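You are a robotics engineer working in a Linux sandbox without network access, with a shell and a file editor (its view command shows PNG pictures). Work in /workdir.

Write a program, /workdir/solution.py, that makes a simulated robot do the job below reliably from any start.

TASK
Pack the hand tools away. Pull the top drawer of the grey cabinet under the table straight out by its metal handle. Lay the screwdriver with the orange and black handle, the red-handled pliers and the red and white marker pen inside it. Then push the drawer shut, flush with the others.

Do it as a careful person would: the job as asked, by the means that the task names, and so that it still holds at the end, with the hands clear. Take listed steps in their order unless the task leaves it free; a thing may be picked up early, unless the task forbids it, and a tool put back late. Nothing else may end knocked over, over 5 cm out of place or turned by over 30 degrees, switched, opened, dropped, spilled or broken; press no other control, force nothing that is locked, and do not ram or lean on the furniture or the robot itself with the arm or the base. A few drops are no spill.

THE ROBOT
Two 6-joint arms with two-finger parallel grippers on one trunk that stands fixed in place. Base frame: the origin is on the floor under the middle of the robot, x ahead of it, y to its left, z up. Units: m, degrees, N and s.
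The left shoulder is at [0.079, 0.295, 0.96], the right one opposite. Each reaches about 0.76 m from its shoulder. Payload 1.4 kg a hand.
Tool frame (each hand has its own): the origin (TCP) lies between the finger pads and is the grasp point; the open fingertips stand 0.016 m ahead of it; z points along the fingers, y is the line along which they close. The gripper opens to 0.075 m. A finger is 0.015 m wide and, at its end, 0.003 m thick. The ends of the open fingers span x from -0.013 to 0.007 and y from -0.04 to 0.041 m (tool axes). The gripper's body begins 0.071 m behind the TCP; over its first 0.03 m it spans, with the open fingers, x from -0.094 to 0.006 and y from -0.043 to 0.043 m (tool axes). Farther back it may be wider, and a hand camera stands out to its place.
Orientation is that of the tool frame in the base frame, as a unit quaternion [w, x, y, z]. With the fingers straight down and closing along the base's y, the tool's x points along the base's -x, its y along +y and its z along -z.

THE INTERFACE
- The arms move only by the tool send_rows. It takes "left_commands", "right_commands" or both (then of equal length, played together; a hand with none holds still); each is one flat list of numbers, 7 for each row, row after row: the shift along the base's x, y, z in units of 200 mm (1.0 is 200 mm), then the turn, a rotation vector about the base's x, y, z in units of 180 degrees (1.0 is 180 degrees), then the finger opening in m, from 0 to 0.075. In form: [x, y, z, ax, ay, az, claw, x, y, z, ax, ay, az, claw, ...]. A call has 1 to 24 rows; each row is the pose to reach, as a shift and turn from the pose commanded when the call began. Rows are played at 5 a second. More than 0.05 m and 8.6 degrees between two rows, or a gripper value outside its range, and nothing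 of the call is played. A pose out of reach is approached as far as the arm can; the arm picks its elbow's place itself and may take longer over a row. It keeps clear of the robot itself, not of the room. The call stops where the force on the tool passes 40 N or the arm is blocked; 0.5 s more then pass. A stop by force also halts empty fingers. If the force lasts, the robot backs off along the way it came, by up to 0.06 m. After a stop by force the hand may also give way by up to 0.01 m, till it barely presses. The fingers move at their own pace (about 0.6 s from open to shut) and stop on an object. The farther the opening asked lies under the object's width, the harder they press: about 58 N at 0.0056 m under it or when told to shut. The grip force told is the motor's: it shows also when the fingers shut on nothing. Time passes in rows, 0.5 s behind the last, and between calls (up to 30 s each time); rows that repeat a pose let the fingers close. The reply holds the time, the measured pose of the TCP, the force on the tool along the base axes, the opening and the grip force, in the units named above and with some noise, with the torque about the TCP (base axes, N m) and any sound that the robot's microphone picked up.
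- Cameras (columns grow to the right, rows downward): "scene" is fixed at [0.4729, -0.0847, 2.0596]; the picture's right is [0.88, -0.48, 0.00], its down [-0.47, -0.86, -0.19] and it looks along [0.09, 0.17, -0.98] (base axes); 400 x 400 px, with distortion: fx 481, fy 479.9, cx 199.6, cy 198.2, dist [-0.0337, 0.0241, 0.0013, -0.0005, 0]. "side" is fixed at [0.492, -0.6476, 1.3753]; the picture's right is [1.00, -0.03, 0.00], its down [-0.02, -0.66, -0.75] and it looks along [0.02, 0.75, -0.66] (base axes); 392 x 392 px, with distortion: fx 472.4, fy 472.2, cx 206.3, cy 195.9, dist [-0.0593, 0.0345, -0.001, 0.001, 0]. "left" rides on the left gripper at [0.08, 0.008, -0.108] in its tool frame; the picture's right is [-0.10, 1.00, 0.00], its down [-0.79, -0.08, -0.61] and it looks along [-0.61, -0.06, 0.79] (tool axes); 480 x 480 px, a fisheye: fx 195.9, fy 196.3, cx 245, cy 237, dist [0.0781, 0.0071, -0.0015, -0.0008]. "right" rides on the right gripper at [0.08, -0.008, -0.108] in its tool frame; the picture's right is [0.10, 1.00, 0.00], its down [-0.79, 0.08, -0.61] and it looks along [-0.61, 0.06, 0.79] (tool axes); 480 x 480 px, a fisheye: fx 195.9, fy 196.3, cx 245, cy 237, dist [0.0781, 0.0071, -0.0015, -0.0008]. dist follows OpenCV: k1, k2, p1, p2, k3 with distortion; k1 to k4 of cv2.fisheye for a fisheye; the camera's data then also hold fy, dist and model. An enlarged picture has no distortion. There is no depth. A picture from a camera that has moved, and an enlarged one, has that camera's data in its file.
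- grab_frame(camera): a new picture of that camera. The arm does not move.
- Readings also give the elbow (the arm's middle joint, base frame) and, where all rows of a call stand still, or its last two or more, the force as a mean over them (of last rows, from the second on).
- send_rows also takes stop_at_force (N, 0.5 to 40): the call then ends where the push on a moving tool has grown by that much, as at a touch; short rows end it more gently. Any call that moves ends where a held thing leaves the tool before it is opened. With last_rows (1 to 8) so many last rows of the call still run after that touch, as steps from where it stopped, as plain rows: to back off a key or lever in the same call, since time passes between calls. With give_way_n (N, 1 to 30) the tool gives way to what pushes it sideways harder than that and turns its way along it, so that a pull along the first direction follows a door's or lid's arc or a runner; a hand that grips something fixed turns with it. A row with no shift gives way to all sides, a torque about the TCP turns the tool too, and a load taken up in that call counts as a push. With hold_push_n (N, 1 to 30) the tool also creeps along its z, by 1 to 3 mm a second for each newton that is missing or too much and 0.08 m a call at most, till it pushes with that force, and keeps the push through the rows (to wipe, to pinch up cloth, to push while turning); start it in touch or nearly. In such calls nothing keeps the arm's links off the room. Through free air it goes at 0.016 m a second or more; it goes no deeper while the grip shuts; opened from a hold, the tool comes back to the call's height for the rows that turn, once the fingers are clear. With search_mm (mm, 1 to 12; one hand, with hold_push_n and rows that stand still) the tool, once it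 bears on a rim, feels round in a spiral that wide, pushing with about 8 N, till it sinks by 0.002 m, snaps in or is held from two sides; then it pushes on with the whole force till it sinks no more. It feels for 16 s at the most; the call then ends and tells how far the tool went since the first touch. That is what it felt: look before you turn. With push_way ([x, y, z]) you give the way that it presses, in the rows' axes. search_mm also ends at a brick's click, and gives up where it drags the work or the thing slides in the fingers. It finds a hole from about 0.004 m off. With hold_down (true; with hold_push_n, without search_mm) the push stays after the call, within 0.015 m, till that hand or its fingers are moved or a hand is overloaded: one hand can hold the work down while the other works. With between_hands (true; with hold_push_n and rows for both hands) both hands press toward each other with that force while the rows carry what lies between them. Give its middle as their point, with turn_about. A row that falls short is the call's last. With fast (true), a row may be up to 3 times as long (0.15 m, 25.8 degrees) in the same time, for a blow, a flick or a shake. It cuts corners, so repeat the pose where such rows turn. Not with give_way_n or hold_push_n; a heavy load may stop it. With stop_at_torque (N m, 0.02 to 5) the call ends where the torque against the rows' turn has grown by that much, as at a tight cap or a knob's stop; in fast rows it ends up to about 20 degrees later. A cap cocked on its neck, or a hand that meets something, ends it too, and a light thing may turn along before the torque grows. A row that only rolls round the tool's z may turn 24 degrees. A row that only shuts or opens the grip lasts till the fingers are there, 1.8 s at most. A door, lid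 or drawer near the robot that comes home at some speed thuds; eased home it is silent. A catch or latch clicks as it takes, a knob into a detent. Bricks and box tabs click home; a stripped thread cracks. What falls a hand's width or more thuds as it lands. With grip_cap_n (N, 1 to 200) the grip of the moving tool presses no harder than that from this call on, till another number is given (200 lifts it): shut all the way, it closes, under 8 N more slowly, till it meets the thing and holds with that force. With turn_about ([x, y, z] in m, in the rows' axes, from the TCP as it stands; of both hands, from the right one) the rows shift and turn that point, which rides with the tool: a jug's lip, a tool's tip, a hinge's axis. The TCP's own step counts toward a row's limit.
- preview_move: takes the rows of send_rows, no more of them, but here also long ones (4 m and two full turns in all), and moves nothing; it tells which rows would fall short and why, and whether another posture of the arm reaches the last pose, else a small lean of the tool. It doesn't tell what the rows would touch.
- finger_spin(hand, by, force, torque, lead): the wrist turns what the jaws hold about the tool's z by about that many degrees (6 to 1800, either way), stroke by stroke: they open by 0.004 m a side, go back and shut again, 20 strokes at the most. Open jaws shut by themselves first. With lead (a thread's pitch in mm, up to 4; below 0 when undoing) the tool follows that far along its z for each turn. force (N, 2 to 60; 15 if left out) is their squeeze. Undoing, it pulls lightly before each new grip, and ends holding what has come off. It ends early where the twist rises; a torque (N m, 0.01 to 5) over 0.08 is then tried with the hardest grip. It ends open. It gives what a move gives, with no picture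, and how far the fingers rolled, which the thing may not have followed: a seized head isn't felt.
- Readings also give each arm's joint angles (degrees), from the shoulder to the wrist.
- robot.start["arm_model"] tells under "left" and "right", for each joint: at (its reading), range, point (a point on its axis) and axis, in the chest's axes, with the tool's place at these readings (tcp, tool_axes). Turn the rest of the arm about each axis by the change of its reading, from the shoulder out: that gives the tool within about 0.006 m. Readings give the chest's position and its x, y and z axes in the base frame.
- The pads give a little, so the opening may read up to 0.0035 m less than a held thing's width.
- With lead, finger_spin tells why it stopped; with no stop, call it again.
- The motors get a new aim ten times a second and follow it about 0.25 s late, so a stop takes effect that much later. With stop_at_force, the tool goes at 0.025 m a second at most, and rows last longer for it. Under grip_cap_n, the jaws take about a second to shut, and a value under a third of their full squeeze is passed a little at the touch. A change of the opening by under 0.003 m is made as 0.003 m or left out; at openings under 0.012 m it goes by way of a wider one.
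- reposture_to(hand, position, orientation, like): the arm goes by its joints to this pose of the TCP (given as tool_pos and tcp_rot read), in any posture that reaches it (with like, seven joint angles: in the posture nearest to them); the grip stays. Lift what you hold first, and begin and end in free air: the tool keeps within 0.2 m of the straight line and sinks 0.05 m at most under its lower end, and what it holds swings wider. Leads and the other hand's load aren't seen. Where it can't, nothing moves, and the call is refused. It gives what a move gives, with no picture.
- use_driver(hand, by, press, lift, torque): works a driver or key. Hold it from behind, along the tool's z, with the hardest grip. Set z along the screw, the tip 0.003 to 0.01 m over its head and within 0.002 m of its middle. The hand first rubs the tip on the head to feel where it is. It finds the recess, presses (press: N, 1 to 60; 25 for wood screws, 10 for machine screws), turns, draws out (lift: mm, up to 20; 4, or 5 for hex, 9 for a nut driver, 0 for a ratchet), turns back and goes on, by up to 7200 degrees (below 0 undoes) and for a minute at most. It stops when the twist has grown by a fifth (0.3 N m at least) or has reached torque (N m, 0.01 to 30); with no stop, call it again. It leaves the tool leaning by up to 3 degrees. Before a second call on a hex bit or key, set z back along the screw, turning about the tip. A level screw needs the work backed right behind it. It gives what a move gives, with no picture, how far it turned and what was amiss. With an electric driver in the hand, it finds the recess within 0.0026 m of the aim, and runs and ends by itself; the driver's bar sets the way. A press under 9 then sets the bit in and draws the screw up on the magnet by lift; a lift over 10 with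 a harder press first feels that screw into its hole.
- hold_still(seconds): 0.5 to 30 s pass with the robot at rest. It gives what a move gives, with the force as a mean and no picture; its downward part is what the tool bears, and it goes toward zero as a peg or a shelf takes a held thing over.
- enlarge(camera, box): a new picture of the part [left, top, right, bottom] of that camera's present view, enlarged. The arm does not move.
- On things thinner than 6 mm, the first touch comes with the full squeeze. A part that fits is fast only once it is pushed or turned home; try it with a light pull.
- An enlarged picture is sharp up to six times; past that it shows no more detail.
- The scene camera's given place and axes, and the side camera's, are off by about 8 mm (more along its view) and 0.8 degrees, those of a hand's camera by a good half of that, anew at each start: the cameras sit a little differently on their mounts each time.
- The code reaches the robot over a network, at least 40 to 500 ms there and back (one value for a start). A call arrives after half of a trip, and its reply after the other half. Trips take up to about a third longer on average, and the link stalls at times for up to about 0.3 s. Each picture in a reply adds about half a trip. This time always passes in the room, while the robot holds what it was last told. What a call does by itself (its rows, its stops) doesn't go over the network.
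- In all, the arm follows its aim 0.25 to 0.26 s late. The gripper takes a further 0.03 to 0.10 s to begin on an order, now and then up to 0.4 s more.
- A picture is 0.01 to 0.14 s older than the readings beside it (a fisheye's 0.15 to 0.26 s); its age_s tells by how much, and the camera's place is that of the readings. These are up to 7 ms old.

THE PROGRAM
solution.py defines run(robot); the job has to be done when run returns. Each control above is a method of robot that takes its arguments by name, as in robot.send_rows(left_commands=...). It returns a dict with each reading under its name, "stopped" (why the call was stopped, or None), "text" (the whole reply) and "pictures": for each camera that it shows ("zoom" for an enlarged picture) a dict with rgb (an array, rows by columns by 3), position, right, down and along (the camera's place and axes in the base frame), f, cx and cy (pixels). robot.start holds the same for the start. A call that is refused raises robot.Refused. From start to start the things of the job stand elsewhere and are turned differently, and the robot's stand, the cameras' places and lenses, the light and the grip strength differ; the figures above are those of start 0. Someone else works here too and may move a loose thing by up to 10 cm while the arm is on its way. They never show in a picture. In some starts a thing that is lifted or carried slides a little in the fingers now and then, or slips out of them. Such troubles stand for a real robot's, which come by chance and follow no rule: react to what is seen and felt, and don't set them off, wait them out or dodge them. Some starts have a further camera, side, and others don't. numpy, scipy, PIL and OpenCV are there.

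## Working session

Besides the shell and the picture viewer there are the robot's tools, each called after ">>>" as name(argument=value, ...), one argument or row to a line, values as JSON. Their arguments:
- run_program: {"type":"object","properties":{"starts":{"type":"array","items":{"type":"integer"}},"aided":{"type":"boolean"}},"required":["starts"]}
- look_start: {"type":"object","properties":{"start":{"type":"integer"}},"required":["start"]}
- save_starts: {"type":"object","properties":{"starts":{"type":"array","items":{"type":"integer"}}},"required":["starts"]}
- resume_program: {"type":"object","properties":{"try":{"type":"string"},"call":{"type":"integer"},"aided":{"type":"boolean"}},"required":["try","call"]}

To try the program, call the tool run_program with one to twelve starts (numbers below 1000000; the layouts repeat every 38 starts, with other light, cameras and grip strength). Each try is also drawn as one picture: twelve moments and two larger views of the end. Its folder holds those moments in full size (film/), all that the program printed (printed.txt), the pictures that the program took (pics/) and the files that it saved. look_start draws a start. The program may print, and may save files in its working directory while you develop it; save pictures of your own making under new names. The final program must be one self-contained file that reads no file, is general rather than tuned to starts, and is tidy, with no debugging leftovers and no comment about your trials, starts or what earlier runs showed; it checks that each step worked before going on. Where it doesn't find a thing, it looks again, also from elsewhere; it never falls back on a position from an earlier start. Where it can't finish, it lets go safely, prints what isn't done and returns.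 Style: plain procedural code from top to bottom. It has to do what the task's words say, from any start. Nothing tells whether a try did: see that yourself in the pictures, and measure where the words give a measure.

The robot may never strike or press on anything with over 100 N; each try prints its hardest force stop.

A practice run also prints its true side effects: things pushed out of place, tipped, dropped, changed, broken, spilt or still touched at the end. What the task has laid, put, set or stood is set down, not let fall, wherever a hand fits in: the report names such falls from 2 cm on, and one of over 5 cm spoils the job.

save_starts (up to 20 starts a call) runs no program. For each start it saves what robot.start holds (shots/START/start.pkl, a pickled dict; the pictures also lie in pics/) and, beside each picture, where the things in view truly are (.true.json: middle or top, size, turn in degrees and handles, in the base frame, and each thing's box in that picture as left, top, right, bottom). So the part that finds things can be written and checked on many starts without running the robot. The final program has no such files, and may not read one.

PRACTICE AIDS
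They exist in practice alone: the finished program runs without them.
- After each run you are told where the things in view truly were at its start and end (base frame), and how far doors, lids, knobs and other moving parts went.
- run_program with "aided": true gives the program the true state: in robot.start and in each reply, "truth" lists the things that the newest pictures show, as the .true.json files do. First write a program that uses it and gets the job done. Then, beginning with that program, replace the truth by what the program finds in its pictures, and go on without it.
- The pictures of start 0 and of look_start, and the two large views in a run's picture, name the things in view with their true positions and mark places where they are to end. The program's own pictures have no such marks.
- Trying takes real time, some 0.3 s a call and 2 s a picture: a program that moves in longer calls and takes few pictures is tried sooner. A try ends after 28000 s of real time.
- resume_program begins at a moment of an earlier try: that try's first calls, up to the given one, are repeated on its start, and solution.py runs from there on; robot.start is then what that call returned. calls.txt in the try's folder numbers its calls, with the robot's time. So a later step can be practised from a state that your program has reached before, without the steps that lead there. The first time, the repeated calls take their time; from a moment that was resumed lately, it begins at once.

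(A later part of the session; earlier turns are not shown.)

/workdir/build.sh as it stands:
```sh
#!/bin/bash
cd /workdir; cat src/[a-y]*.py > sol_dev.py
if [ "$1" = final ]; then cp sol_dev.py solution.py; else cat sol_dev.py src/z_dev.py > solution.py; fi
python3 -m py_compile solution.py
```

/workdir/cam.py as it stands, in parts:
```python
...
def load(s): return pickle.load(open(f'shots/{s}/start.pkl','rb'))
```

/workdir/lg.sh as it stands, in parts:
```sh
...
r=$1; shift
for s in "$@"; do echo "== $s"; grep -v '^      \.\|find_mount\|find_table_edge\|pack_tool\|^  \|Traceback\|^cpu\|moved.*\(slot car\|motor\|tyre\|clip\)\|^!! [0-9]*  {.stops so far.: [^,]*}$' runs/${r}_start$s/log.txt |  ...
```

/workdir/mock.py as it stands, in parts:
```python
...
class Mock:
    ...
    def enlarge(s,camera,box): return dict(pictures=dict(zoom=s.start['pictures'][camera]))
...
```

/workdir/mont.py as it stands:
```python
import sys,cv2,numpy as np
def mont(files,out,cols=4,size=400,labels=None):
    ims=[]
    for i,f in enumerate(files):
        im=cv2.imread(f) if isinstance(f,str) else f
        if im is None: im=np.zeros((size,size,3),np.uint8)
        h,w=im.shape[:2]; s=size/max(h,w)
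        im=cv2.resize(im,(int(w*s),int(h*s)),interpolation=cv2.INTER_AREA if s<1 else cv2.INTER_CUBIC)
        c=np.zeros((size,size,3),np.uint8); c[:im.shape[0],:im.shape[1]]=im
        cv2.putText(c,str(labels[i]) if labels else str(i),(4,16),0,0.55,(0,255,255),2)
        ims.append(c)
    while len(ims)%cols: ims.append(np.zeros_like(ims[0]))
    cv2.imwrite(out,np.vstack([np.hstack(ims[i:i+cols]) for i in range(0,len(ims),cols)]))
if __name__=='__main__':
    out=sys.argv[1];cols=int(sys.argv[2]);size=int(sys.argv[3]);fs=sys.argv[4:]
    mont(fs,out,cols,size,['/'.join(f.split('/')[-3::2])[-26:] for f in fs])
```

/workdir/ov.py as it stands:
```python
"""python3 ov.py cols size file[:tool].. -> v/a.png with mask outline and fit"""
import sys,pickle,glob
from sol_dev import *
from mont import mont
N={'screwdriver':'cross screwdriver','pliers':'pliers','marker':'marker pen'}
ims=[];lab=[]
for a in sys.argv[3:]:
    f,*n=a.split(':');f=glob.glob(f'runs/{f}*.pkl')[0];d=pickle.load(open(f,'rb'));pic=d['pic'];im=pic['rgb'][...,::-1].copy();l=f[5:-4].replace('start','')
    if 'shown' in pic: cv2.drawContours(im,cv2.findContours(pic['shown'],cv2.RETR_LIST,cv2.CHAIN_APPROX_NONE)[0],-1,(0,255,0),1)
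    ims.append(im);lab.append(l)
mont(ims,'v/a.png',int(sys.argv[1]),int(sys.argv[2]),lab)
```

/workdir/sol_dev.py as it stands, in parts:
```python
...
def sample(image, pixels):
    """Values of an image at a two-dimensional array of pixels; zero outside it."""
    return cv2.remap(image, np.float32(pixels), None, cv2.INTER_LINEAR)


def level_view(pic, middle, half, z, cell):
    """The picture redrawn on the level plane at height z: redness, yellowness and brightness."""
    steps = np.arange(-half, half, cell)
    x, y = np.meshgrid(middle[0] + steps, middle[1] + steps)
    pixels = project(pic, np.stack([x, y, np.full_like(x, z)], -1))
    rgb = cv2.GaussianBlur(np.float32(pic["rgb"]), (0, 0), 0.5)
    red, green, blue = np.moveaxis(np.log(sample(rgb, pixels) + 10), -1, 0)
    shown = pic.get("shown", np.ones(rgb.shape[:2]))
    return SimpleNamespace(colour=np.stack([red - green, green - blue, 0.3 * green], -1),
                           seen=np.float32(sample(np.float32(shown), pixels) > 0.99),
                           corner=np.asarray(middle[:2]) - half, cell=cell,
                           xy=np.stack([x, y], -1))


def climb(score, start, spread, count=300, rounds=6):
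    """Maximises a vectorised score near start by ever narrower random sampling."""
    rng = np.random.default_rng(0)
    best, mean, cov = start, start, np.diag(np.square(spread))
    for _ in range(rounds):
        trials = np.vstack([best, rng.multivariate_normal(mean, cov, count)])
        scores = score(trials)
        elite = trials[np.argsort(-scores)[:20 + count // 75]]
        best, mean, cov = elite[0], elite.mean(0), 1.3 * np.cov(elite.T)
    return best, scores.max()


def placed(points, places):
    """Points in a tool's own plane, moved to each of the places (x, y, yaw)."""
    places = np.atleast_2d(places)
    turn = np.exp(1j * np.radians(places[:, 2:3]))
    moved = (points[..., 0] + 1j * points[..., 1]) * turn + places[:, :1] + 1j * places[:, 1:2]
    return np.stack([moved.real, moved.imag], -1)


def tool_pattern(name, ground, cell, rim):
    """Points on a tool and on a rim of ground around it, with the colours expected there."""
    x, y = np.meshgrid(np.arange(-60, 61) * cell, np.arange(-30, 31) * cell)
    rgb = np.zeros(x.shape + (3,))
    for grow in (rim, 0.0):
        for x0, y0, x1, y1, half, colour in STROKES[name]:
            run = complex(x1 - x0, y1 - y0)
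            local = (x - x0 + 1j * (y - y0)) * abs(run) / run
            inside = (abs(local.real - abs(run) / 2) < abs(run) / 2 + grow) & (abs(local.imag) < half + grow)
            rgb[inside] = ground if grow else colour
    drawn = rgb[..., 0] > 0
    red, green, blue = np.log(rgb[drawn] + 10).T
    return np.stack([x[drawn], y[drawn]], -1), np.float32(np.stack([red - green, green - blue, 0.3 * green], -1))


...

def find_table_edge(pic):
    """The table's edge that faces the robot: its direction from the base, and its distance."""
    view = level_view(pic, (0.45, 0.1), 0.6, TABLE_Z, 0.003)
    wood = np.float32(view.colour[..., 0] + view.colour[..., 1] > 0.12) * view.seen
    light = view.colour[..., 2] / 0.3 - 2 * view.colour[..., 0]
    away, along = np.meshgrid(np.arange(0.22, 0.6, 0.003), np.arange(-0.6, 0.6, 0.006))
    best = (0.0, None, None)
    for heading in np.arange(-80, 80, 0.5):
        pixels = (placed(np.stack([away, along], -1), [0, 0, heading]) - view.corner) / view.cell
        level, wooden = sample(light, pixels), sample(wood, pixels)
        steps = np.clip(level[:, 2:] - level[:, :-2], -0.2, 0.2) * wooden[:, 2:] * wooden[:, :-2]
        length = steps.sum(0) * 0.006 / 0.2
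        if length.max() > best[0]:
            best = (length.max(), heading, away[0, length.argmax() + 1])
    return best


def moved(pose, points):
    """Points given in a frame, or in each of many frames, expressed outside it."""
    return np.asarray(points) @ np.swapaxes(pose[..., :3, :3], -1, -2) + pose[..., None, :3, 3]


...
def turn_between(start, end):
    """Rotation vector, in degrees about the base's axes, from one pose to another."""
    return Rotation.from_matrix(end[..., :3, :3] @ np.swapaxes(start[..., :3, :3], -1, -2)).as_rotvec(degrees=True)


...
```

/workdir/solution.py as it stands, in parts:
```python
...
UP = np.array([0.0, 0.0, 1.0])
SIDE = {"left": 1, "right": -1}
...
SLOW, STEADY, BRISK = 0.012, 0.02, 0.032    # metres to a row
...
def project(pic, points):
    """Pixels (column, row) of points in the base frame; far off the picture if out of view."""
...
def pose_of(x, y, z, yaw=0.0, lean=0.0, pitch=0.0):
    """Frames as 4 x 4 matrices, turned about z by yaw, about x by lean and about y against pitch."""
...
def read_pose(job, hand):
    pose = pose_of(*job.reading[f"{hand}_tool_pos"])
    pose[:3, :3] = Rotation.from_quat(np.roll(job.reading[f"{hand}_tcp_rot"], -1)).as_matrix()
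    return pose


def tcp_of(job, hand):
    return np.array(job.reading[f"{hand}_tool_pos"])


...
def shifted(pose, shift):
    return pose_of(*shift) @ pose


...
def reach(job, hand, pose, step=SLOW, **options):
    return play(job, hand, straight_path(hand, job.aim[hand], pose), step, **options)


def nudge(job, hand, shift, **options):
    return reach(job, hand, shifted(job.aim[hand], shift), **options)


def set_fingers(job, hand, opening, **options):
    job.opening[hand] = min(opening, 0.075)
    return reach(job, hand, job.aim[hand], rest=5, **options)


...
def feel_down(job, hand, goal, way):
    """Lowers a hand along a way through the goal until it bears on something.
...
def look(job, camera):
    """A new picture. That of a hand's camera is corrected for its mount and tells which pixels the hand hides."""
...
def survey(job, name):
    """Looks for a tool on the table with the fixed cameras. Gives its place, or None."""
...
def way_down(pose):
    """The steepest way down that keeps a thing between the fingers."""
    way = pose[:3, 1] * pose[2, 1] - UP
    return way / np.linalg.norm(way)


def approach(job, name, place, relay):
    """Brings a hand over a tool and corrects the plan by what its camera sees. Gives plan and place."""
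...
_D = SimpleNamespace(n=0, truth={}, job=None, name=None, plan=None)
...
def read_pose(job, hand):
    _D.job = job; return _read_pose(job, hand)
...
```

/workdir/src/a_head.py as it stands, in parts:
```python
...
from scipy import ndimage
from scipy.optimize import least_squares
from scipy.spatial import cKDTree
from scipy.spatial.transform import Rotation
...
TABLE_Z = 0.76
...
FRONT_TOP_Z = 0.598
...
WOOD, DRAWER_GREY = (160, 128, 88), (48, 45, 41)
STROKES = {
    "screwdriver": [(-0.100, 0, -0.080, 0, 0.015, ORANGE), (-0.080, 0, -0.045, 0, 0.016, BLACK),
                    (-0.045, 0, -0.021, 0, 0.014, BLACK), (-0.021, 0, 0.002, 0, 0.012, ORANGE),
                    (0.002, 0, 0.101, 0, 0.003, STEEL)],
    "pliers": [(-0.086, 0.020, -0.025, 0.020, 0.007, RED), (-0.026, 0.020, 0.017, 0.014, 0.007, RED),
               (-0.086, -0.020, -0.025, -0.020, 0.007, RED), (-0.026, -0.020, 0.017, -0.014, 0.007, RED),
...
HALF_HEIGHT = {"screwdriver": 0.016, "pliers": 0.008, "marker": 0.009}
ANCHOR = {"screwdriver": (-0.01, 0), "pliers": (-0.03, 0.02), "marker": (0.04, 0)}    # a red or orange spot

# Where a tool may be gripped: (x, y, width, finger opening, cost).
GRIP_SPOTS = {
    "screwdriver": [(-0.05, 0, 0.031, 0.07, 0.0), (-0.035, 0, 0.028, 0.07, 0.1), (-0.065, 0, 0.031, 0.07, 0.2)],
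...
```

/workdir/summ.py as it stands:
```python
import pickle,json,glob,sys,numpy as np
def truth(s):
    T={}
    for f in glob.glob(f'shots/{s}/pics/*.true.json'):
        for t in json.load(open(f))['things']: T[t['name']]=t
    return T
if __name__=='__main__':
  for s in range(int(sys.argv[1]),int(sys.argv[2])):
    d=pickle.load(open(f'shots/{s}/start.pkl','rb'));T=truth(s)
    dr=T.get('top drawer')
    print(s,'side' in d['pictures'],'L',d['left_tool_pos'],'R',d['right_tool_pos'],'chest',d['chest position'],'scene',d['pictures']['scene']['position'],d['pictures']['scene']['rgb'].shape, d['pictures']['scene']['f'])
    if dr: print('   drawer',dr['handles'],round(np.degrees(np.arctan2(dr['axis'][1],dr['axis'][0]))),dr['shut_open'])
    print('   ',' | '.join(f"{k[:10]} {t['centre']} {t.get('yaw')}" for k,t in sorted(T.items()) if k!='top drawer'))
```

```bash
cd /workdir && ls exp; python3 - <<'E'
import pickle
print([s for s in range(38) if 'side' in pickle.load(open(f'shots/{s}/start.pkl','rb'))['pictures']])
from summ import truth
print(truth(15)['pliers'],truth(15)['marker pen'],truth(15)['cross screwdriver'])
E
cat > exp/g1.py <<'E'

def close_up(job, hand):
    cam = 'side' if 'side' in job.robot.start['pictures'] else 'scene'
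    u, v = project(job.robot.start['pictures'][cam], tcp_of(job, hand)); h = 40
    z = job.robot.enlarge(camera=cam, box=[int(u-h), int(v-h), int(u+h), int(v+h)])['pictures']['zoom']
    _pk.dump(dict(pic=z), open(f'p{_D.n:03d}_zoom.pkl', 'wb'))
def press(job, hand):
    for _ in range(5):
        before = tcp_of(job, hand)[2]
        nudge(job, hand, -0.004 * UP)
        if before - tcp_of(job, hand)[2] < 0.0012: break
def pick2(job, plan, place):
    _D.plan = plan
    hand, pose = plan.hand, place @ plan.hold
    way, rise = way_down(pose), pose[2, 1]
    set_fingers(job, hand, plan.opening)
    spare = (plan.opening - plan.width) / 2
    feel_down(job, hand, pose @ pose_of(0, spare * np.clip(rise, -0.45, 0.45), 0), way)
    look(job, hand)
    for opening in np.linspace(plan.opening, plan.width + 0.004, 4)[1:]:
        job.opening[hand] = opening
        nudge(job, hand, way * spare * abs(rise) / 3)
    press(job, hand)
    set_fingers(job, hand, 0.0)
    look(job, hand)
def _run(robot):
    job = SimpleNamespace(robot=robot, reading=robot.start, cabinet=_D.truth['H'], pulled=0.29, packed={},
                          opening={hand: 0.075 for hand in SIDE}, mount={hand: (np.zeros(3), 0.42) for hand in SIDE})
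    job.aim = {hand: read_pose(job, hand) for hand in SIDE}
    name = _D.name = 'pliers'
    place = survey(job, name)
    plan, place = approach(job, name, place, True)
    pick2(job, plan, place); hand = plan.hand; pose = place @ plan.hold
    reach(job, hand, shifted(pose, 0.015 * UP)); reach(job, hand, shifted(pose, 0.03 * UP)); reach(job, hand, shifted(pose, 0.06 * UP))
    look(job, hand); close_up(job, hand)
    for _ in range(3):
        nudge(job, hand, np.array([-0.1, -0.2, 0]), step=STEADY); nudge(job, hand, np.array([0.1, 0.2, 0]), step=STEADY)
E
./build.sh && cat exp/g1.py >> solution.py
```

```text
base.py
e1.py
e2.py
e3.py
e4.py
e5.py
[0, 1, 2, 3, 4, 5, 6, 7, 8, 9, 10, 11, 12, 13, 14, 15, 16, 17, 18, 19, 20, 21, 22, 23, 24, 25, 26, 27, 28, 29, 30, 31, 32, 33, 34, 35, 36, 37]
{'name': 'pliers', 'centre': [0.727, 0.439, 0.768], 'size': [0.173, 0.04, 0.016], 'yaw': 119.0, 'tilt': 1, 'foot_top_z': [0.758, 0.777], 'handles': [[0.74, 0.4, 0.767]], 'box': [376, 288, 387, 296]} {'name': 'marker pen', 'centre': [0.58, 0.164, 0.769], 'size': [0.135, 0.02, 0.018], 'yaw': 72.0, 'tilt': 0, 'foot_top_z': [0.76, 0.778], 'box': [219, 267, 283, 286]} {'name': 'cross screwdriver', 'centre': [0.369, 0.296, 0.775], 'size': [0.204, 0.034, 0.031], 'yaw': -128.0, 'tilt': 0, 'foot_top_z': [0.76, 0.791], 'handles': [[0.404, 0.34, 0.775]], 'box': [269, 133, 374, 217]}
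```

>>> run_program(
  starts=[15,5,6],
  aided=true,
)

```text
start 15: the program ran to its end; ended at 61 s after 38 calls; force stops 0; side effects: pliers/arm is still touched; picture: runs/010_start15/film.png
truly, at the start (base frame, m): top drawer middle [0.656, 0.062, 0.537], slid to 0.0 (shut 0.0, open 0.315); cross screwdriver middle [0.369, 0.296, 0.775], turned -128.0 degrees; pliers middle [0.727, 0.439, 0.768], turned 119.0 degrees; marker pen middle [0.58, 0.164, 0.769], turned 72.0 degrees; parts brush middle [0.629, 0.332, 0.768], turned -37.0 degrees; scorched armature middle [0.472, 0.517, 0.768], turned -53.0 degrees; split tyre middle [0.453, 0.544, 0.767], turned -45.0 degrees; rear wheelset middle [0.525, 0.519, 0.769], turned -70.0 degrees; parts tray middle [0.491, 0.534, 0.767], turned -45.0 degrees; motor armature middle [0.5, 0.555, 0.768], turned -25.0 degrees; chipped motor magnet middle [0.472, 0.578, 0.768], turned -45.0 degrees
truly, at the end (base frame, m): top drawer middle [0.656, 0.062, 0.537], slid to 0.0 (shut 0.0, open 0.315); cross screwdriver middle [0.369, 0.296, 0.775], turned -128.0 degrees; pliers middle [0.717, 0.447, 0.791], turned 135.0 degrees; marker pen middle [0.58, 0.164, 0.769], turned 72.0 degrees; parts brush middle [0.629, 0.332, 0.768], turned -37.0 degrees; armature tester button middle [0.666, 0.553, 0.787], slid to -0.0 (shut 0.0, open 0.003); cleaner start button middle [0.844, 0.485, 0.807], slid to -0.0 (shut 0.0, open 0.003); armature tester middle [0.679, 0.594, 0.775], turned -45.0 degrees; rear wheelset middle [0.525, 0.519, 0.769], turned -70.0 degrees; sponge middle [0.771, 0.219, 0.776]; ultrasonic cleaner middle [0.875, 0.549, 0.803], turned -45.0 degrees; parts tray middle [0.491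, 0.534, 0.767], turned -45.0 degrees; cleaner lid middle [0.889, 0.564, 0.851], turned to -0.0 degrees (shut 0.0, open 100.0); gauss meter button middle [0.565, 0.654, 0.787], slid to -0.0 (shut 0.0, open 0.003); gauss meter middle [0.58, 0.693, 0.772], turned -45.0 degrees; measuring jug middle [1.025, 0.389, 0.832], turned -105.0 degrees
truly, parts that move: top drawer slides from 0 (shut) to 315 (open) mm: 0 at the start, 0 to 0 on the way, 0 at the end; parts box latch turns from 0 (shut) to 110 (open) degrees: 13 at the start, 13 to 13 on the way, 13 at the end; parts box lid turns from 0 (shut) to 172 (open) degrees: 6.8 at the start, 6.8 to 6.8 on the way, 6.8 at the end; armature tester button slides from 0 (shut) to 3 (open) mm: -0 at the start, -0 to -0 on the way, -0 at the end; cleaner start button slides from 0 (shut) to 3 (open) mm: -0 at the start, -0 to -0 on the way, -0 at the end; gauss meter button slides from 0 (shut) to 3 (open) mm: -0 at the start, -0 to -0 on the way, -0 at the end; cleaner lid turns from 0 (shut) to 100 (open) degrees: -0 at the start, -0 to -0 on the way, -0 at the end; bench scale tare button slides from 0 (shut) to 2 (open) mm: -0 at the start, -0 to -0 on the way, -0 at the end

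start 5: the program ran to its end; ended at 65 s after 40 calls; force stops 0; side effects: pliers is still touched; picture: runs/010_start5/film.png
truly, at the start (base frame, m): top drawer middle [0.585, 0.133, 0.537], slid to 0.0 (shut 0.0, open 0.315); cross screwdriver middle [0.251, 0.301, 0.775], turned 162.0 degrees; pliers middle [0.582, 0.513, 0.768], turned -49.0 degrees; marker pen middle [0.67, 0.07, 0.769], turned 136.0 degrees; parts brush middle [0.558, 0.403, 0.768], turned -37.0 degrees
truly, at the end (base frame, m): top drawer middle [0.585, 0.133, 0.537], slid to 0.0 (shut 0.0, open 0.315); cross screwdriver middle [0.251, 0.301, 0.775], turned 162.0 degrees; pliers middle [0.572, 0.506, 0.806], turned -57.0 degrees; marker pen middle [0.67, 0.07, 0.769], turned 136.0 degrees; parts brush middle [0.558, 0.403, 0.768], turned -37.0 degrees; armature tester button middle [0.595, 0.624, 0.787], slid to -0.0 (shut 0.0, open 0.003); rear wheelset middle [0.454, 0.59, 0.769], turned -70.0 degrees; armature tester middle [0.608, 0.665, 0.775], turned -45.0 degrees; parts tray middle [0.42, 0.605, 0.767], turned -45.0 degrees; gauss meter button middle [0.494, 0.725, 0.787], slid to -0.0 (shut 0.0, open 0.003); cleaner start button middle [0.773, 0.556, 0.807], slid to -0.0 (shut 0.0, open 0.003); gauss meter middle [0.509, 0.764, 0.772], turned -45.0 degrees; sponge middle [0.7, 0.29, 0.776]; ultrasonic cleaner middle [0.804, 0.62, 0.803], turned -45.0 degrees; cleaner lid middle [0.818, 0.635, 0.851], turned to -0.0 degrees (shut 0.0, open 100.0); charge button middle [0.645, 0.827, 0.821], slid to -0.0 (shut 0.0, open 0.003)
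truly, parts that move: top drawer slides from 0 (shut) to 315 (open) mm: 0 at the start, 0 to 0 on the way, 0 at the end; parts box latch turns from 0 (shut) to 110 (open) degrees: 13 at the start, 13 to 13 on the way, 13 at the end; parts box lid turns from 0 (shut) to 172 (open) degrees: 6.8 at the start, 6.8 to 6.8 on the way, 6.8 at the end; armature tester button slides from 0 (shut) to 3 (open) mm: -0 at the start, -0 to -0 on the way, -0 at the end; gauss meter button slides from 0 (shut) to 3 (open) mm: -0 at the start, -0 to -0 on the way, -0 at the end; cleaner start button slides from 0 (shut) to 3 (open) mm: -0 at the start, -0 to -0 on the way, -0 at the end; cleaner lid turns from 0 (shut) to 100 (open) degrees: -0 at the start, -0 to -0 on the way, -0 at the end; charge button slides from 0 (shut) to 3 (open) mm: -0 at the start, -0 to -0 on the way, -0 at the end

start 6: the program ran to its end; ended at 61 s after 39 calls; force stops 0; side effects: pliers/arm is still touched; picture: runs/010_start6/film.png
truly, at the start (base frame, m): top drawer middle [0.656, 0.062, 0.537], slid to 0.0 (shut 0.0, open 0.315); cross screwdriver middle [0.402, 0.327, 0.775], turned 30.0 degrees; pliers middle [0.707, 0.38, 0.768], turned 110.0 degrees; marker pen middle [0.602, 0.014, 0.769], turned -139.0 degrees; parts brush middle [0.629, 0.332, 0.768], turned -37.0 degrees; scorched armature middle [0.472, 0.517, 0.768], turned -53.0 degrees; split tyre middle [0.453, 0.544, 0.767], turned -45.0 degrees; rear wheelset middle [0.525, 0.519, 0.769], turned -70.0 degrees; parts tray middle [0.491, 0.534, 0.767], turned -45.0 degrees; motor armature middle [0.5, 0.555, 0.768], turned -25.0 degrees
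truly, at the end (base frame, m): top drawer middle [0.656, 0.062, 0.537], slid to 0.0 (shut 0.0, open 0.315); cross screwdriver middle [0.402, 0.327, 0.775], turned 30.0 degrees; pliers middle [0.699, 0.382, 0.816], turned 122.0 degrees; marker pen middle [0.602, 0.014, 0.769], turned -139.0 degrees; parts brush middle [0.628, 0.331, 0.768], turned -37.0 degrees; sponge middle [0.771, 0.219, 0.776]; cleaner start button middle [0.844, 0.485, 0.807], slid to -0.0 (shut 0.0, open 0.003); rear wheelset middle [0.525, 0.519, 0.769], turned -70.0 degrees; armature tester middle [0.679, 0.594, 0.775], turned -45.0 degrees; parts tray middle [0.491, 0.534, 0.767], turned -45.0 degrees; scorched armature middle [0.472, 0.517, 0.768], turned -53.0 degrees; ultrasonic cleaner middle [0.875, 0.549, 0.803], turned -45.0 degrees; split tyre middle [0.453, 0.544, 0.767], turned -45.0 degrees; cleaner lid middle [0.889, 0.564, 0.851], turned to -0.0 degrees (shut 0.0, open 100.0); cleaning rag middle [0.682, 0.085, 0.623], its own corners [[0.523, 0.077, 0.623], [0.684, -0.07, 0.624], [0.833, 0.091, 0.623], [0.672, 0.238, 0.624]], 100% lying open; bench scale middle [0.955, 0.148, 0.769], turned -45.0 degrees
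truly, parts that move: top drawer slides from 0 (shut) to 315 (open) mm: 0 at the start, 0 to 0 on the way, 0 at the end; throttle plunger slides from 0 (shut) to 13 (open) mm: -0 at the start, -0 to -0 on the way, -0 at the end; armature tester button slides from 0 (shut) to 3 (open) mm: -0 at the start, -0 to -0 on the way, -0 at the end; cleaner start button slides from 0 (shut) to 3 (open) mm: -0 at the start, -0 to -0 on the way, -0 at the end; gauss meter button slides from 0 (shut) to 3 (open) mm: -0 at the start, -0 to -0 on the way, -0 at the end; cleaner lid turns from 0 (shut) to 100 (open) degrees: -0 at the start, -0 to -0 on the way, -0 at the end; bench scale tare button slides from 0 (shut) to 2 (open) mm: -0 at the start, -0 to -0 on the way, -0 at the end; second drawer slides from 0 (shut) to 315 (open) mm: 0 at the start, 0 to 0 on the way, 0 at the end
```

```bash
cd /workdir && for s in 15 5 6; do echo == $s; grep plan_tr runs/010_start$s/log.txt | tail -1; grep -B2 -A22 feel_down runs/010_start$s/log.txt | sed 's/^ *//; s/  */ /g; s/\[[-0-9 ]*\]$//' ; done; python3 ov.py 4 400 $(for s in 15 5 6; do ls runs/010_start$s/p*.pkl | tail -4 | sed 's/runs.//;s/.pkl//'; done)
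```

```text
== 15
7 plan_transfer  -> [left 180 5 30 30 5.3/7.0 goal<0.100,0.030,0.516,-165>] 
.16 l1 t29.6 [713.2 418.1 792.9] lag [ 3.1 -1.8 10.3] F [8.3 1.8 1. ] gap 0.04 0.0 
.17 l1 t30.4 [712.9 417.9 792. ] lag [ 2.8 -2. 14.4] F [ 0. -0.3 5.2] gap 0.04 0.5 
17 feel_down left -> 0.011 
19 find_mount -> ((0.003 -0.002 0.005) 0.587) 
.20 l1 t32.4 [712.2 417.6 790.2] lag [ 1.2 -2.9 14.4] F [-10.3 -2.3 2.5] gap 0.0331 0.2 
.21 l1 t33.7 [712.5 417.9 788.4] lag [ 0.6 -3.1 14.4] F [-10.5 -3.3 3.4] gap 0.0263 0.3 
.22 l1 t35.0 [712.5 417.8 786.7] lag [-0.3 -3.7 14.5] F [-10.9 -3.6 3.8] gap 0.0194 0.6 
.23 l1 t35.7 [712.6 417.6 786.1] lag [-0.2 -3.9 17.9] F [-16.9 -4.5 6.1] gap 0.0194 0.9 
.24 l6 t37.7 [714.1 418.4 785.9] lag [ 1.3 -3.1 17.7] F [-7.6 -2.2 4.9] gap 0.014 60.0 
. inhand [ 3.5 -6.5 0.2] 2 1
26 find_mount -> ((0.002 -0.002 0.007) 0.508) 
.27 l3 t40.1 [712.6 415.6 788. ] lag [ 2.5 -1. -5.1] F [11.4 1.9 -1.4] gap 0.0137 60.0 
. inhand [ 6.3 -7.4 -1.9] 2 1
.28 l2 t41.1 [706.2 413.9 789. ] lag [ -3.9 -2.7 -19.1] F [-1.4 -0.2 -3.3] gap 0.0137 60.1 
. inhand [ 6.5 -8.7 -2.2] 5 1
.29 l3 t42.3 [700.2 412.9 816. ] lag [ -9.9 -3.7 -22.1] F [-2.1 -0.5 -3.3] gap 0.0137 60.4 
. inhand [ 7. -9.9 -2.2] 7 3
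31 find_mount -> ((-0.002 -0.002 0.014) 0.552) 
.33 l12 t46.6 [596.2 218.2 816.5] lag [-13.9 1.6 -21.6] F [ 7.7 -0.9 -3.5] gap 0.0137 60.0 
. inhand [ 9.1 -15. -1.7] 9 5
.34 l12 t49.5 [698.8 414.3 824.7] lag [-11.3 -2.3 -13.4] F [-18.3 -4.2 -1.9] gap 0.0137 60.0 
. inhand [ 7.3 -7.9 -10.3] 10 4
.35 l12 t52.5 [597.5 218.9 814.7] lag [-12.6 2.3 -23.4] F [ 6.8 -0.4 -3.4] gap 0.0137 60.2 
. inhand [ 9. -15.8 -1.8] 10 5
.36 l12 t55.5 [702. 415. 825.9] lag [ -8.1 -1.6 -12.2] F [-15.1 -3.8 -1.2] gap 0.0137 60.1 
== 5
6 plan_transfer  -> [left 180 2 -5 -10 1.7/2.5 goal<0.040,-0.030,0.516,165>] 
.18 l1 t31.8 [564.9 527.9 781. ] lag [-1.6 1.6 13.7] F [-5.1 -1.5 3.8] gap 0.0401 0.9 
.19 l1 t32.7 [565. 527.9 780.5] lag [-1.5 1.6 18.2] F [-3.7 -1.5 6. ] gap 0.0401 0.1 
19 feel_down left -> 0.003 
21 find_mount -> ((-0.001 -0.002 0.002) 0.538) 
.22 l1 t35.2 [564.1 527.4 780.1] lag [-2.4 1.1 18.2] F [-8.1 -4.5 5.4] gap 0.0331 0.3 
.23 l1 t36.3 [565.8 528.3 780.4] lag [-0.7 1.9 18.8] F [1. 1.4 5.4] gap 0.0264 0.3 
.24 l1 t37.2 [564.2 527. 780.4] lag [-2.4 0.6 19.2] F [9.1 7. 5.8] gap 0.0194 0.7 
.25 l1 t38.1 [564. 526.7 779.3] lag [-2.6 0.3 22.1] F [-8.5 -4.2 5.7] gap 0.0194 1.1 
.26 l6 t40.2 [563.6 526.2 779.5] lag [-3. -0.2 22.3] F [-6.2 -2.9 6.5] gap 0.0134 55.9 
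. inhand [ 6.4 -12. 5.6] -4 1
28 find_mount -> ((-0.003 -0.002 0.006) 0.424) 
.29 l3 t42.9 [558.7 525.8 783.6] lag [-6. -1.9 -8.7] F [-4.4 -2.4 -2.4] gap 0.0132 55.6 
. inhand [ 5.7 -12.3 3.1] -4 1
.30 l2 t43.9 [558.3 525.6 795.6] lag [ -6.4 -2.1 -11.7] F [-9.1 -5.9 -2.6] gap 0.0132 55.8 
. inhand [ 5.8 -11.8 3.2] -4 1
.31 l3 t45.2 [561.2 527.3 831.9] lag [-3.5 -0.4 -5.4] F [-5.3 -3.5 -2.4] gap 0.0132 55.8 
. inhand [ 5.7 -13.2 2.6] -4 0
33 find_mount -> ((-0.000 -0.001 -0.001) 0.415) 
.35 l12 t50.0 [455.5 326.5 827.4] lag [-8.3 -0.5 -9.8] F [ 5.3 2.5 -2.7] gap 0.0132 55.8 
. inhand [ 2.6 -10.2 3.7] -5 3
.36 l12 t53.0 [559.7 525.7 829.6] lag [-4.1 -1.3 -7.6] F [-12. -8.7 -2.6] gap 0.0132 56.1 
. inhand [ 7.6 -19.6 -4.6] -4 2
.37 l12 t56.1 [455.9 326.8 826.7] lag [ -7.9 -0.2 -10.5] F [ 6.2 2.1 -2.8] gap 0.0132 55.7 
. inhand [ 2.6 -10.7 3.4] -5 3
.38 l12 t59.2 [561.4 527.6 832.4] lag [-2.4 0.6 -4.8] F [-13.5 -7.9 -2.7] gap 0.0132 56.2 
== 6
6 plan_transfer  -> [left 0 5 -25 5 3.8/5.4 goal<0.080,0.020,0.516,180>] 
.17 l1 t29.1 [687.6 351.2 781.5] lag [ 0.6 -1.5 8.6] F [-6. -0.9 1.8] gap 0.04 0.1 
.18 l1 t29.9 [687.6 351.2 781.2] lag [ 0.6 -1.5 13.3] F [-3.5 -0.2 2.9] gap 0.04 0.0 
18 feel_down left -> 0.001 
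20 find_mount -> ((0.002 0.002 0.005) 0.582) 
.21 l1 t32.3 [688.5 351.6 779.7] lag [ 0.8 -1.4 13.4] F [-8.5 -2.1 3. ] gap 0.0331 0.5 
.22 l1 t33.6 [689.1 351.5 778. ] lag [ 0.7 -1.7 13.3] F [-10.4 -1.7 3.3] gap 0.026 0.2 
.23 l1 t34.4 [690. 351.2 776.4] lag [ 0.9 -2.2 13.2] F [-15.4 -2.2 4.1] gap 0.0191 0.3 
.24 l1 t35.1 [690.2 351.2 776.3] lag [ 1.1 -2.2 17.1] F [-13.3 -1.4 5.9] gap 0.0193 1.1 
.25 l6 t37.1 [690.3 351. 775.7] lag [ 1.2 -2.4 16.5] F [-9.7 -1.1 3.4] gap 0.0136 52.6 
. inhand [ 7.7 -5.6 10.3] 8 1
27 find_mount -> ((-0.003 0.001 0.014) 0.443) 
.28 l3 t39.5 [680.1 348.6 778.6] lag [ -0.9 -1.2 -14.4] F [15. 0.9 -3.6] gap 0.0136 53.3 
. inhand [ 9.6 -7.6 7.9] 11 1
.29 l2 t40.5 [669. 346.1 782. ] lag [-12. -3.7 -26. ] F [-8.7 0.1 -2.5] gap 0.0136 52.6 
. inhand [ 11.4 -10.9 8. ] 14 4
.30 l3 t41.8 [667.5 346.1 809.8] lag [-13.5 -3.7 -28.2] F [-10.7 -1.2 -3.3] gap 0.0136 52.9 
. inhand [ 11.5 -10.5 8.4] 15 5
32 find_mount -> ((-0.002 0.001 0.012) 0.493) 
.34 l12 t46.0 [565.8 149.9 817.2] lag [-10.3 1.3 -18.5] F [ 7.7 -2.2 -2.9] gap 0.0136 52.6 
. inhand [ 13.5 -13.7 6.3] 20 7
.35 l12 t49.0 [668.1 346.5 827.2] lag [-8. -2.1 -8.5] F [-11.4 -1.8 -2.6] gap 0.0136 53.1 
. inhand [ 12.6 -14.2 9. ] 20 5
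.36 l12 t52.1 [564. 151.7 817.2] lag [-12.1 3.1 -18.5] F [10.3 -3.5 -3.4] gap 0.0136 52.4 
. inhand [ 14.6 -14.6 6.4] 20 7
.37 l12 t55.1 [667. 347.5 826.5] lag [-9.1 -1.1 -9.2] F [-13.5 -2. -1.8] gap 0.0136 53.2 
```

View /workdir/v/a.png

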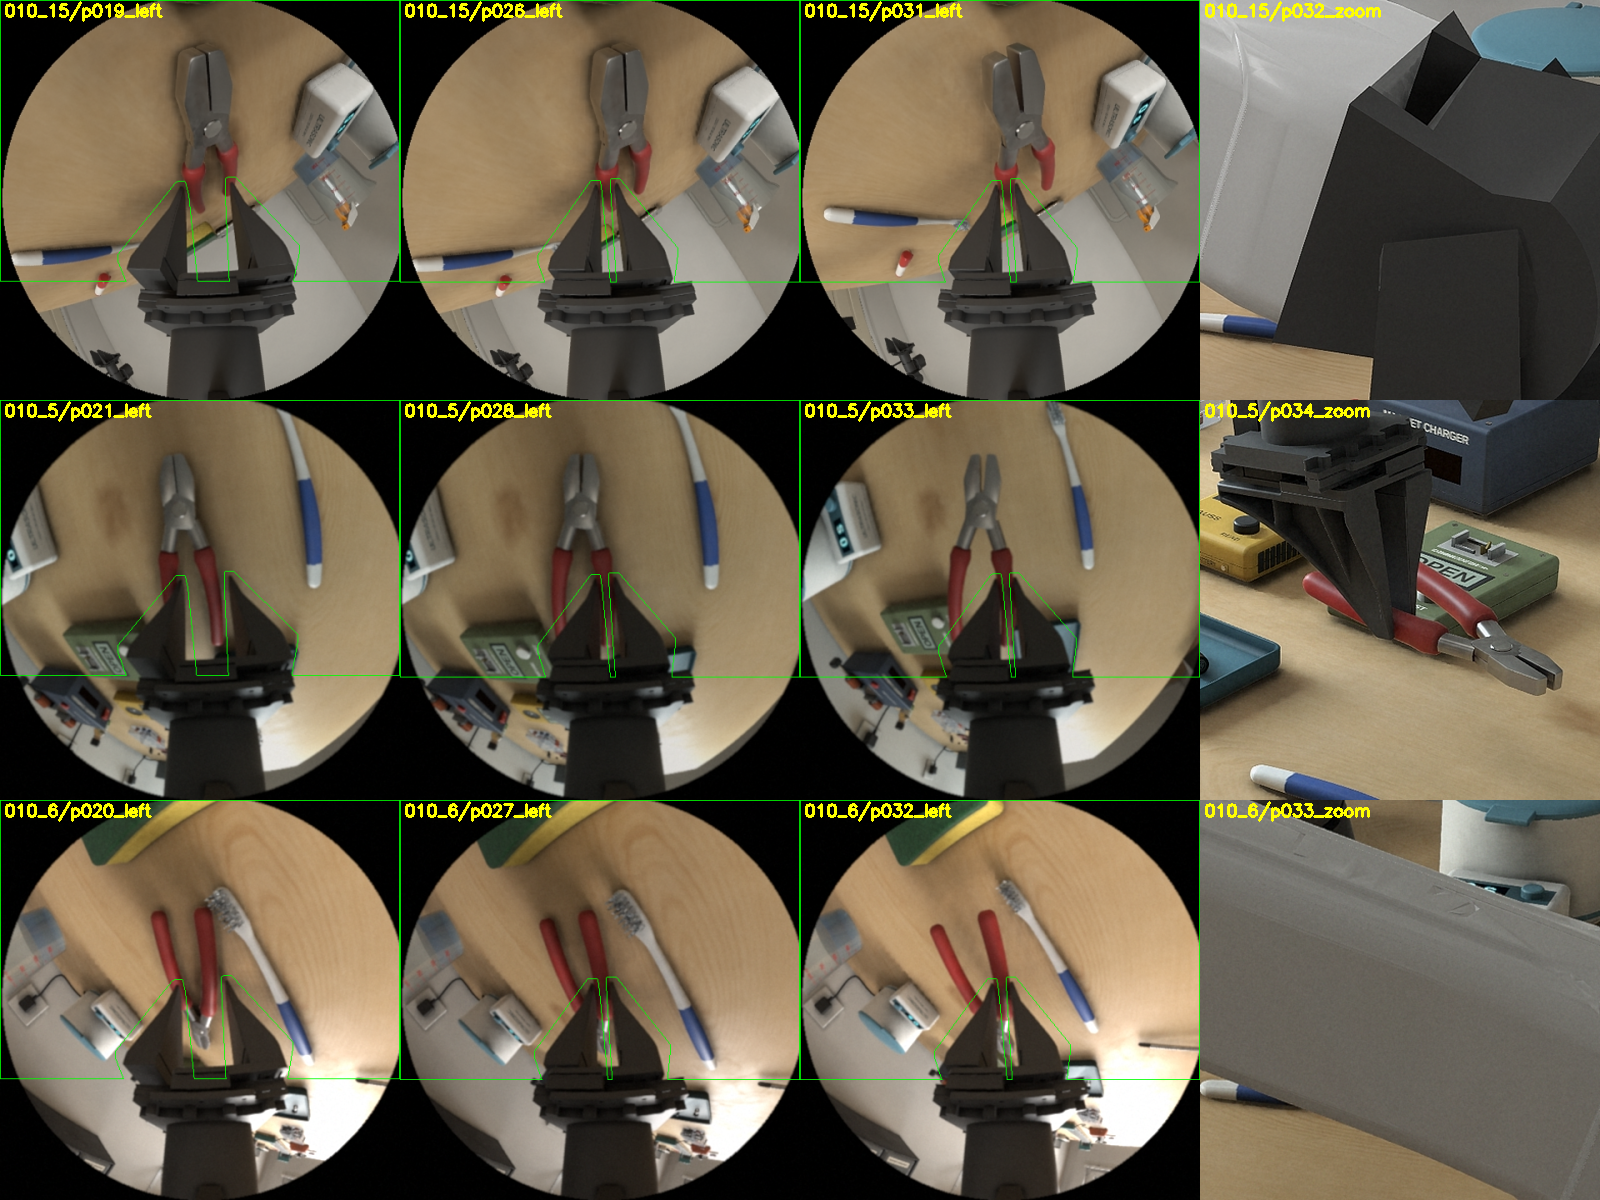

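```bash
cd /workdir && python3 - <<'E'
p='src/b_see.py';s=open(p).read()
a=s.index('def level_view');b=s.index('def climb')
s=s[:a]+'''def tints(rgb):
    """Redness, yellowness and brightness, on scales that a change of light only shifts."""
    red, green, blue = np.moveaxis(np.log(np.float32(rgb) + 10), -1, 0)
    return np.stack([red - green, green - blue, green], -1)


def level_view(pic, middle, half, z, cell):
    """The picture's tints, redrawn on a square of the level plane at height z."""
    steps = np.arange(-half, half, cell)
    x, y = np.meshgrid(middle[0] + steps, middle[1] + steps)
    pixels = project(pic, np.stack([x, y, np.full_like(x, z)], -1))
    rgb = cv2.GaussianBlur(np.float32(pic["rgb"]), (0, 0), 0.5)
    shown = np.float32(pic.get("shown", np.ones(rgb.shape[:2])))
    return SimpleNamespace(colour=tints(sample(rgb, pixels)), seen=np.float32(sample(shown, pixels) > 0.99),
                           corner=np.asarray(middle[:2]) - half, cell=cell, xy=np.stack([x, y], -1))


'''+s[b:]
a=s.index('def tool_pattern');b=s.index('def find_table_edge')
s=s[:a]+'''def splayed(name, points, splay):
    """Points of a hinged tool after each of its handles has swung out by a slope."""
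    arm = np.sign(points[:, 1:2]) * np.maximum(HINGE_X.get(name, -1) - points[:, :1], 0)
    return points + np.clip(splay, 0, 0.3) * arm * np.eye(points.shape[1])[1]


def tool_pattern(name, ground, cell, rim):
    """Points on a tool and on a rim of ground around it, with the tints expected there."""
    x, y = np.meshgrid(np.arange(-60, 61) * cell, np.arange(-30, 31) * cell)
    rgb = np.zeros(x.shape + (3,))
    for grow in (rim, 0.0):
        for x0, y0, x1, y1, half, colour in STROKES[name]:
            run = complex(x1 - x0, y1 - y0)
            local = (x - x0 + 1j * (y - y0)) * abs(run) / run
            inside = (abs(local.real - abs(run) / 2) < abs(run) / 2 + grow) & (abs(local.imag) < half + grow)
            rgb[inside] = ground if grow else colour
    drawn = rgb[..., 0] > 0
    return np.stack([x[drawn], y[drawn]], -1), tints(rgb[drawn])


def likeness(view, points, expected):
    """Correlation of the view with the expected tints, for each set of points."""
    pixels = (points - view.corner) / view.cell
    seen = sample(view.seen, pixels) > 0.99
    weight = np.float32(seen / (seen.sum(1, keepdims=True) + 1e-6))[:, None]
    found, expected = sample(view.colour, pixels) * TINT_WEIGHTS, expected * TINT_WEIGHTS
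    found, wanted = found - weight @ found, expected - weight @ expected
    both, own, ideal = [(weight @ product).sum((1, 2)) for product in (found * wanted, found ** 2, wanted ** 2)]
    share = seen.mean(1) * np.minimum(1, ideal / expected.var(0).sum())
    return both / np.sqrt((own + 0.003) * ideal + 1e-9) * np.minimum(1, 0.3 + 0.85 * share)


def find_tool(pic, name, near, within, turned=180):
    """The best match for a tool that lies on the level of the frame near, within a distance and a turn of it."""
    middle, surface_z, heading = near[:2, 3], near[2, 3], np.degrees(np.arctan2(near[1, 0], near[0, 0]))
    view = level_view(pic, middle, within + 0.12, surface_z + 1.2 * HALF_HEIGHT[name], 0.002)
    ground = WOOD if surface_z > FRONT_TOP_Z else DRAWER_GREY
    redness = cv2.GaussianBlur(view.colour[..., 0], (0, 0), 1.2)
    redness = (ndimage.white_tophat(redness, 21) * view.seen)[::2, ::2].ravel()
    seeds = view.xy[::2, ::2].reshape(-1, 2)[np.argsort(-redness)[:1200]]

    points, expected = tool_pattern(name, ground, 0.0066, 0.012)
    starts, scores = [], []
    for splay in (0, 0.12, 0.24) if name in HINGE_X else (0,):
        for yaw in heading + np.arange(-turned, turned, 6):
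            outline = placed(splayed(name, np.vstack([ANCHOR[name], points]), splay), [0, 0, yaw])[0]
            middles = seeds - outline[0]
            starts.append(np.c_[middles, np.tile([yaw, 1, 1, splay], (len(seeds), 1))])
            scores.append(likeness(view, middles[:, None] + outline[1:], expected)
                          * (np.linalg.norm(middles - middle, axis=1) < within))
    starts, scores = np.vstack(starts), np.hstack(scores)

    points, expected = tool_pattern(name, ground, 0.002, 0.01)

    def fit(trials):
        """Scores trials of x, y, yaw, scale in length, scale in width and splay."""
        shapes = splayed(name, points, trials[:, 5:, None]) * trials[:, None, 3:5]
        return likeness(view, placed(shapes, trials), expected) - ((trials[:, 3:5] - 1) ** 2).sum(1)

    results = []
    for _ in range(3):
        start = starts[scores.argmax()]
        results.append(climb(fit, start, [0.004, 0.004, 3, 0.04, 0.04, 0.03], count=120))
        alike = np.cos(np.radians(starts[:, 2] - start[2])) > 0.8
        scores[alike & (np.linalg.norm(starts[:, :2] - start[:2], axis=1) < 0.025)] = -1
    (x, y, yaw, _, _, splay), score = max(results, key=lambda result: result[1])
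    return SimpleNamespace(name=name, place=pose_of(x, y, surface_z, yaw), splay=splay, score=score)


'''+s[b:]
s=s.replace("light = view.colour[..., 2] / 0.3 - 2","light = view.colour[..., 2] - 2")
open(p,'w').write(s)
p='src/a_head.py';s=open(p).read()
s=s.replace("from scipy.optimize import least_squares\n","")
s=s.replace('''# a red or orange spot
''','''# a red or orange spot
HINGE_X = {"pliers": 0.036}
TINT_WEIGHTS = np.float32([1, 1, 0.3])
''')
open(p,'w').write(s)
E
./build.sh; cat > t18.py <<'E'
"""score table over saved pictures: python3 t18.py wr wy wb"""
import sys,pickle,glob,re,time
import sol_dev as S
from sol_dev import *
cv2.setNumThreads(1)
S.TINT_WEIGHTS=np.float32(sys.argv[1:4])
N={'screwdriver':'cross screwdriver','pliers':'pliers','marker':'marker pen'}
R={};bad=[]
for lg in sorted(glob.glob('runs/00[89]_*/log.txt')):
    for m in re.finditer(r'^(\d+) find_tool (\w+)',open(lg).read(),re.M):
        f=glob.glob(lg[:-7]+f'p{int(m[1]):03d}_*.pkl')[0];d=pickle.load(open(f,'rb'));n=m[2];t=d['truth'][N[n]];T=pose_of(*t['centre'][:2],TABLE_Z,t['yaw'])
        sc='scene' in f;pic=d['pic']
        near=d['cabinet']@pose_of(-.25,-.2,0);near[2,3]=TABLE_Z
        r=find_tool(pic,n,near,.55) if sc else find_tool(pic,n,T,.15)
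        E=np.linalg.inv(T)@r.place;yaw=turn_between(T,r.place)[2]
        pic=dict(pic);sh=pic.get('shown',np.ones(pic['rgb'].shape[:2],np.uint8)).copy()
        px=project(pic,moved(r.place if abs(yaw)<20 else T,[(x,y,.01) for x in np.linspace(-.11,.11,12) for y in(-.045,0,.045)]));px=px[px[:,0]>-999]
        cv2.fillConvexPoly(sh,cv2.convexHull(np.int32(px)),0);pic['shown']=sh
        fr=find_tool(pic,n,near,.55) if sc else find_tool(pic,n,T,.15)
        R.setdefault((sc,n),[]).append((r.score,fr.score,E[0,3]*1e3,E[1,3]*1e3))
        if abs(yaw)>10 or abs(E[0,3])>.04 or r.score<.62: bad.append(f'{f[14:-4]} {n[0]} {r.score:.2f} {E[0,3]*1e3:.0f} {yaw:.0f} sp{r.splay:.2f}')
print(sys.argv[1:])
for k,v in sorted(R.items()):
    v=np.array(v);print(k,len(v),'true',np.percentile(v[:,0],[0,20,50]).round(2),'false',np.percentile(v[:,1],[50,90,100]).round(2),'rms',np.sqrt((v[:,2:]**2).mean(0)).round())
print(bad)
E
export OMP_NUM_THREADS=1; time (python3 t18.py 1 1 .3 > v/o1 & python3 t18.py 1 1.8 .6 > v/o2; wait); cat v/o1 v/o2
```

```text
Traceback (most recent call last):
  File "/workdir/t18.py", line 11, in <module>
    f=glob.glob(lg[:-7]+f'p{int(m[1]):03d}_*.pkl')[0];d=pickle.load(open(f,'rb'));n=m[2];t=d['truth'][N[n]];T=pose_of(*t['centre'][:2],TABLE_Z,t['yaw'])
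                                                                                                      ~^^^
KeyError: 'pic'
Traceback (most recent call last):
  File "/workdir/t18.py", line 11, in <module>
    f=glob.glob(lg[:-7]+f'p{int(m[1]):03d}_*.pkl')[0];d=pickle.load(open(f,'rb'));n=m[2];t=d['truth'][N[n]];T=pose_of(*t['centre'][:2],TABLE_Z,t['yaw'])
                                                                                                      ~^^^
KeyError: 'pic'

real	0m0.577s
user	0m0.870s
sys	0m0.100s
```

```bash
cd /workdir && sed -i "s/d=pickle.load(open(f,'rb'));n=m\[2\];/d=pickle.load(open(f,'rb'));n=m[2];/; s/find_tool (\\\\w+)'/find_tool (?:pic )?(\\\\w+)'/" t18.py && grep finditer t18.py; export OMP_NUM_THREADS=1; time (python3 t18.py 1 1 .3 > v/o1 & python3 t18.py 1 1.8 .6 > v/o2; wait); cat v/o1 v/o2
```

```text
    for m in re.finditer(r'^(\d+) find_tool (?:pic )?(\w+)',open(lg).read(),re.M):Traceback (most recent call last):
  File "/workdir/t18.py", line 18, in <module>
    cv2.fillConvexPoly(sh,cv2.convexHull(np.int32(px)),0);pic['shown']=sh
    ~~~~~~~~~~~~~~~~~~^^^^^^^^^^^^^^^^^^^^^^^^^^^^^^^^^^^
cv2.error: OpenCV(4.12.0) /io/opencv/modules/imgproc/src/drawing.cpp:2404: error: (-215:Assertion failed) points.checkVector(2, CV_32S) >= 0 in function 'fillConvexPoly'

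Traceback (most recent call last):
  File "/workdir/t18.py", line 18, in <module>
    cv2.fillConvexPoly(sh,cv2.convexHull(np.int32(px)),0);pic['shown']=sh
    ~~~~~~~~~~~~~~~~~~^^^^^^^^^^^^^^^^^^^^^^^^^^^^^^^^^^^
cv2.error: OpenCV(4.12.0) /io/opencv/modules/imgproc/src/drawing.cpp:2404: error: (-215:Assertion failed) points.checkVector(2, CV_32S) >= 0 in function 'fillConvexPoly'


real	6m57.762s
user	11m9.521s
sys	2m23.817s
```

```bash
cd /workdir && python3 - <<'E'
p='src/b_see.py';s=open(p).read()
a=s.index('def likeness');b=s.index('def find_tool')
s=s[:a]+'''def matcher(view, expected):
    """A function that correlates the view with the expected tints, for each of many sets of points."""
    colour, expected = (view.colour - expected.mean(0)) * TINT_WEIGHTS, (expected - expected.mean(0)) * TINT_WEIGHTS
    planes = [plane * view.seen for plane in (1, (colour ** 2).sum(-1), *cv2.split(colour))]
    power = (expected ** 2).sum(1)

    def likeness(points):
        pixels = np.float32((points - view.corner) / view.cell)
        seen, squares, *found = [sample(plane, pixels) for plane in planes]
        count = seen.sum(1) + 1e-3
        mean, wanted = np.sum(found, -1) / count, expected.T @ seen.T / count
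        both = sum(plane @ tint for plane, tint in zip(found, expected.T)) / count - (mean * wanted).sum(0)
        own = squares.sum(1) / count - (mean ** 2).sum(0) + 0.003
        ideal = seen @ power / count - (wanted ** 2).sum(0) + 1e-5
        share = seen.mean(1) * np.minimum(1, ideal / power.mean())
        return both / np.sqrt(own * ideal) * np.minimum(1, 0.3 + 0.85 * share)

    return likeness


'''+s[b:]
s=s.replace('''    starts, scores = [], []
''','''    likeness, starts, scores = matcher(view, expected), [], []
''')
s=s.replace('''            middles = seeds - outline[0]
            starts.append(np.c_[middles, np.tile([yaw, 1, 1, splay], (len(seeds), 1))])
            scores.append(likeness(view, middles[:, None] + outline[1:], expected)
                          * (np.linalg.norm(middles - middle, axis=1) < within))
''','''            middles = seeds - outline[0]
            starts.append(np.c_[middles, np.tile([yaw, 1, 1, splay], (len(seeds), 1))])
            scores.append(likeness(middles[:, None] + outline[1:]) * (np.linalg.norm(middles - middle, axis=1) < within))
''')
s=s.replace('''ground, 0.002, 0.01)

    def fit''','''ground, 0.002, 0.01)
    likeness = matcher(view, expected)

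    def fit''').replace("likeness(view, placed(shapes, trials), expected)","likeness(placed(shapes, trials))")
open(p,'w').write(s)
s=open('t18.py').read().replace("        sc='scene' in f","        if t['centre'][2]<.7: continue\n        sc='scene' in f").replace("        cv2.fillConvexPoly","        if len(px)<3: continue\n        cv2.fillConvexPoly");open('t18.py','w').write(s)
E
./build.sh; export OMP_NUM_THREADS=1; python3 - <<'E'
from sol_dev import *;import pickle,time,cProfile,pstats
d=pickle.load(open('runs/009_start5/p162_scene.pkl','rb'))
near=d['cabinet']@pose_of(-.25,-.2,0);near[2,3]=TABLE_Z
for n in ('marker','pliers'):
    t=time.time();r=find_tool(d['pic'],n,near,.55);print(r.place[:2,3],r.score,r.splay,time.time()-t)
E
```

```text
[0.66041917 0.07623924] 0.8565778048000758 -0.03620693788329466 0.6153202056884766
[0.53433136 0.38353649] 0.7352192894251166 0.06598760825438212 2.0335257053375244
```

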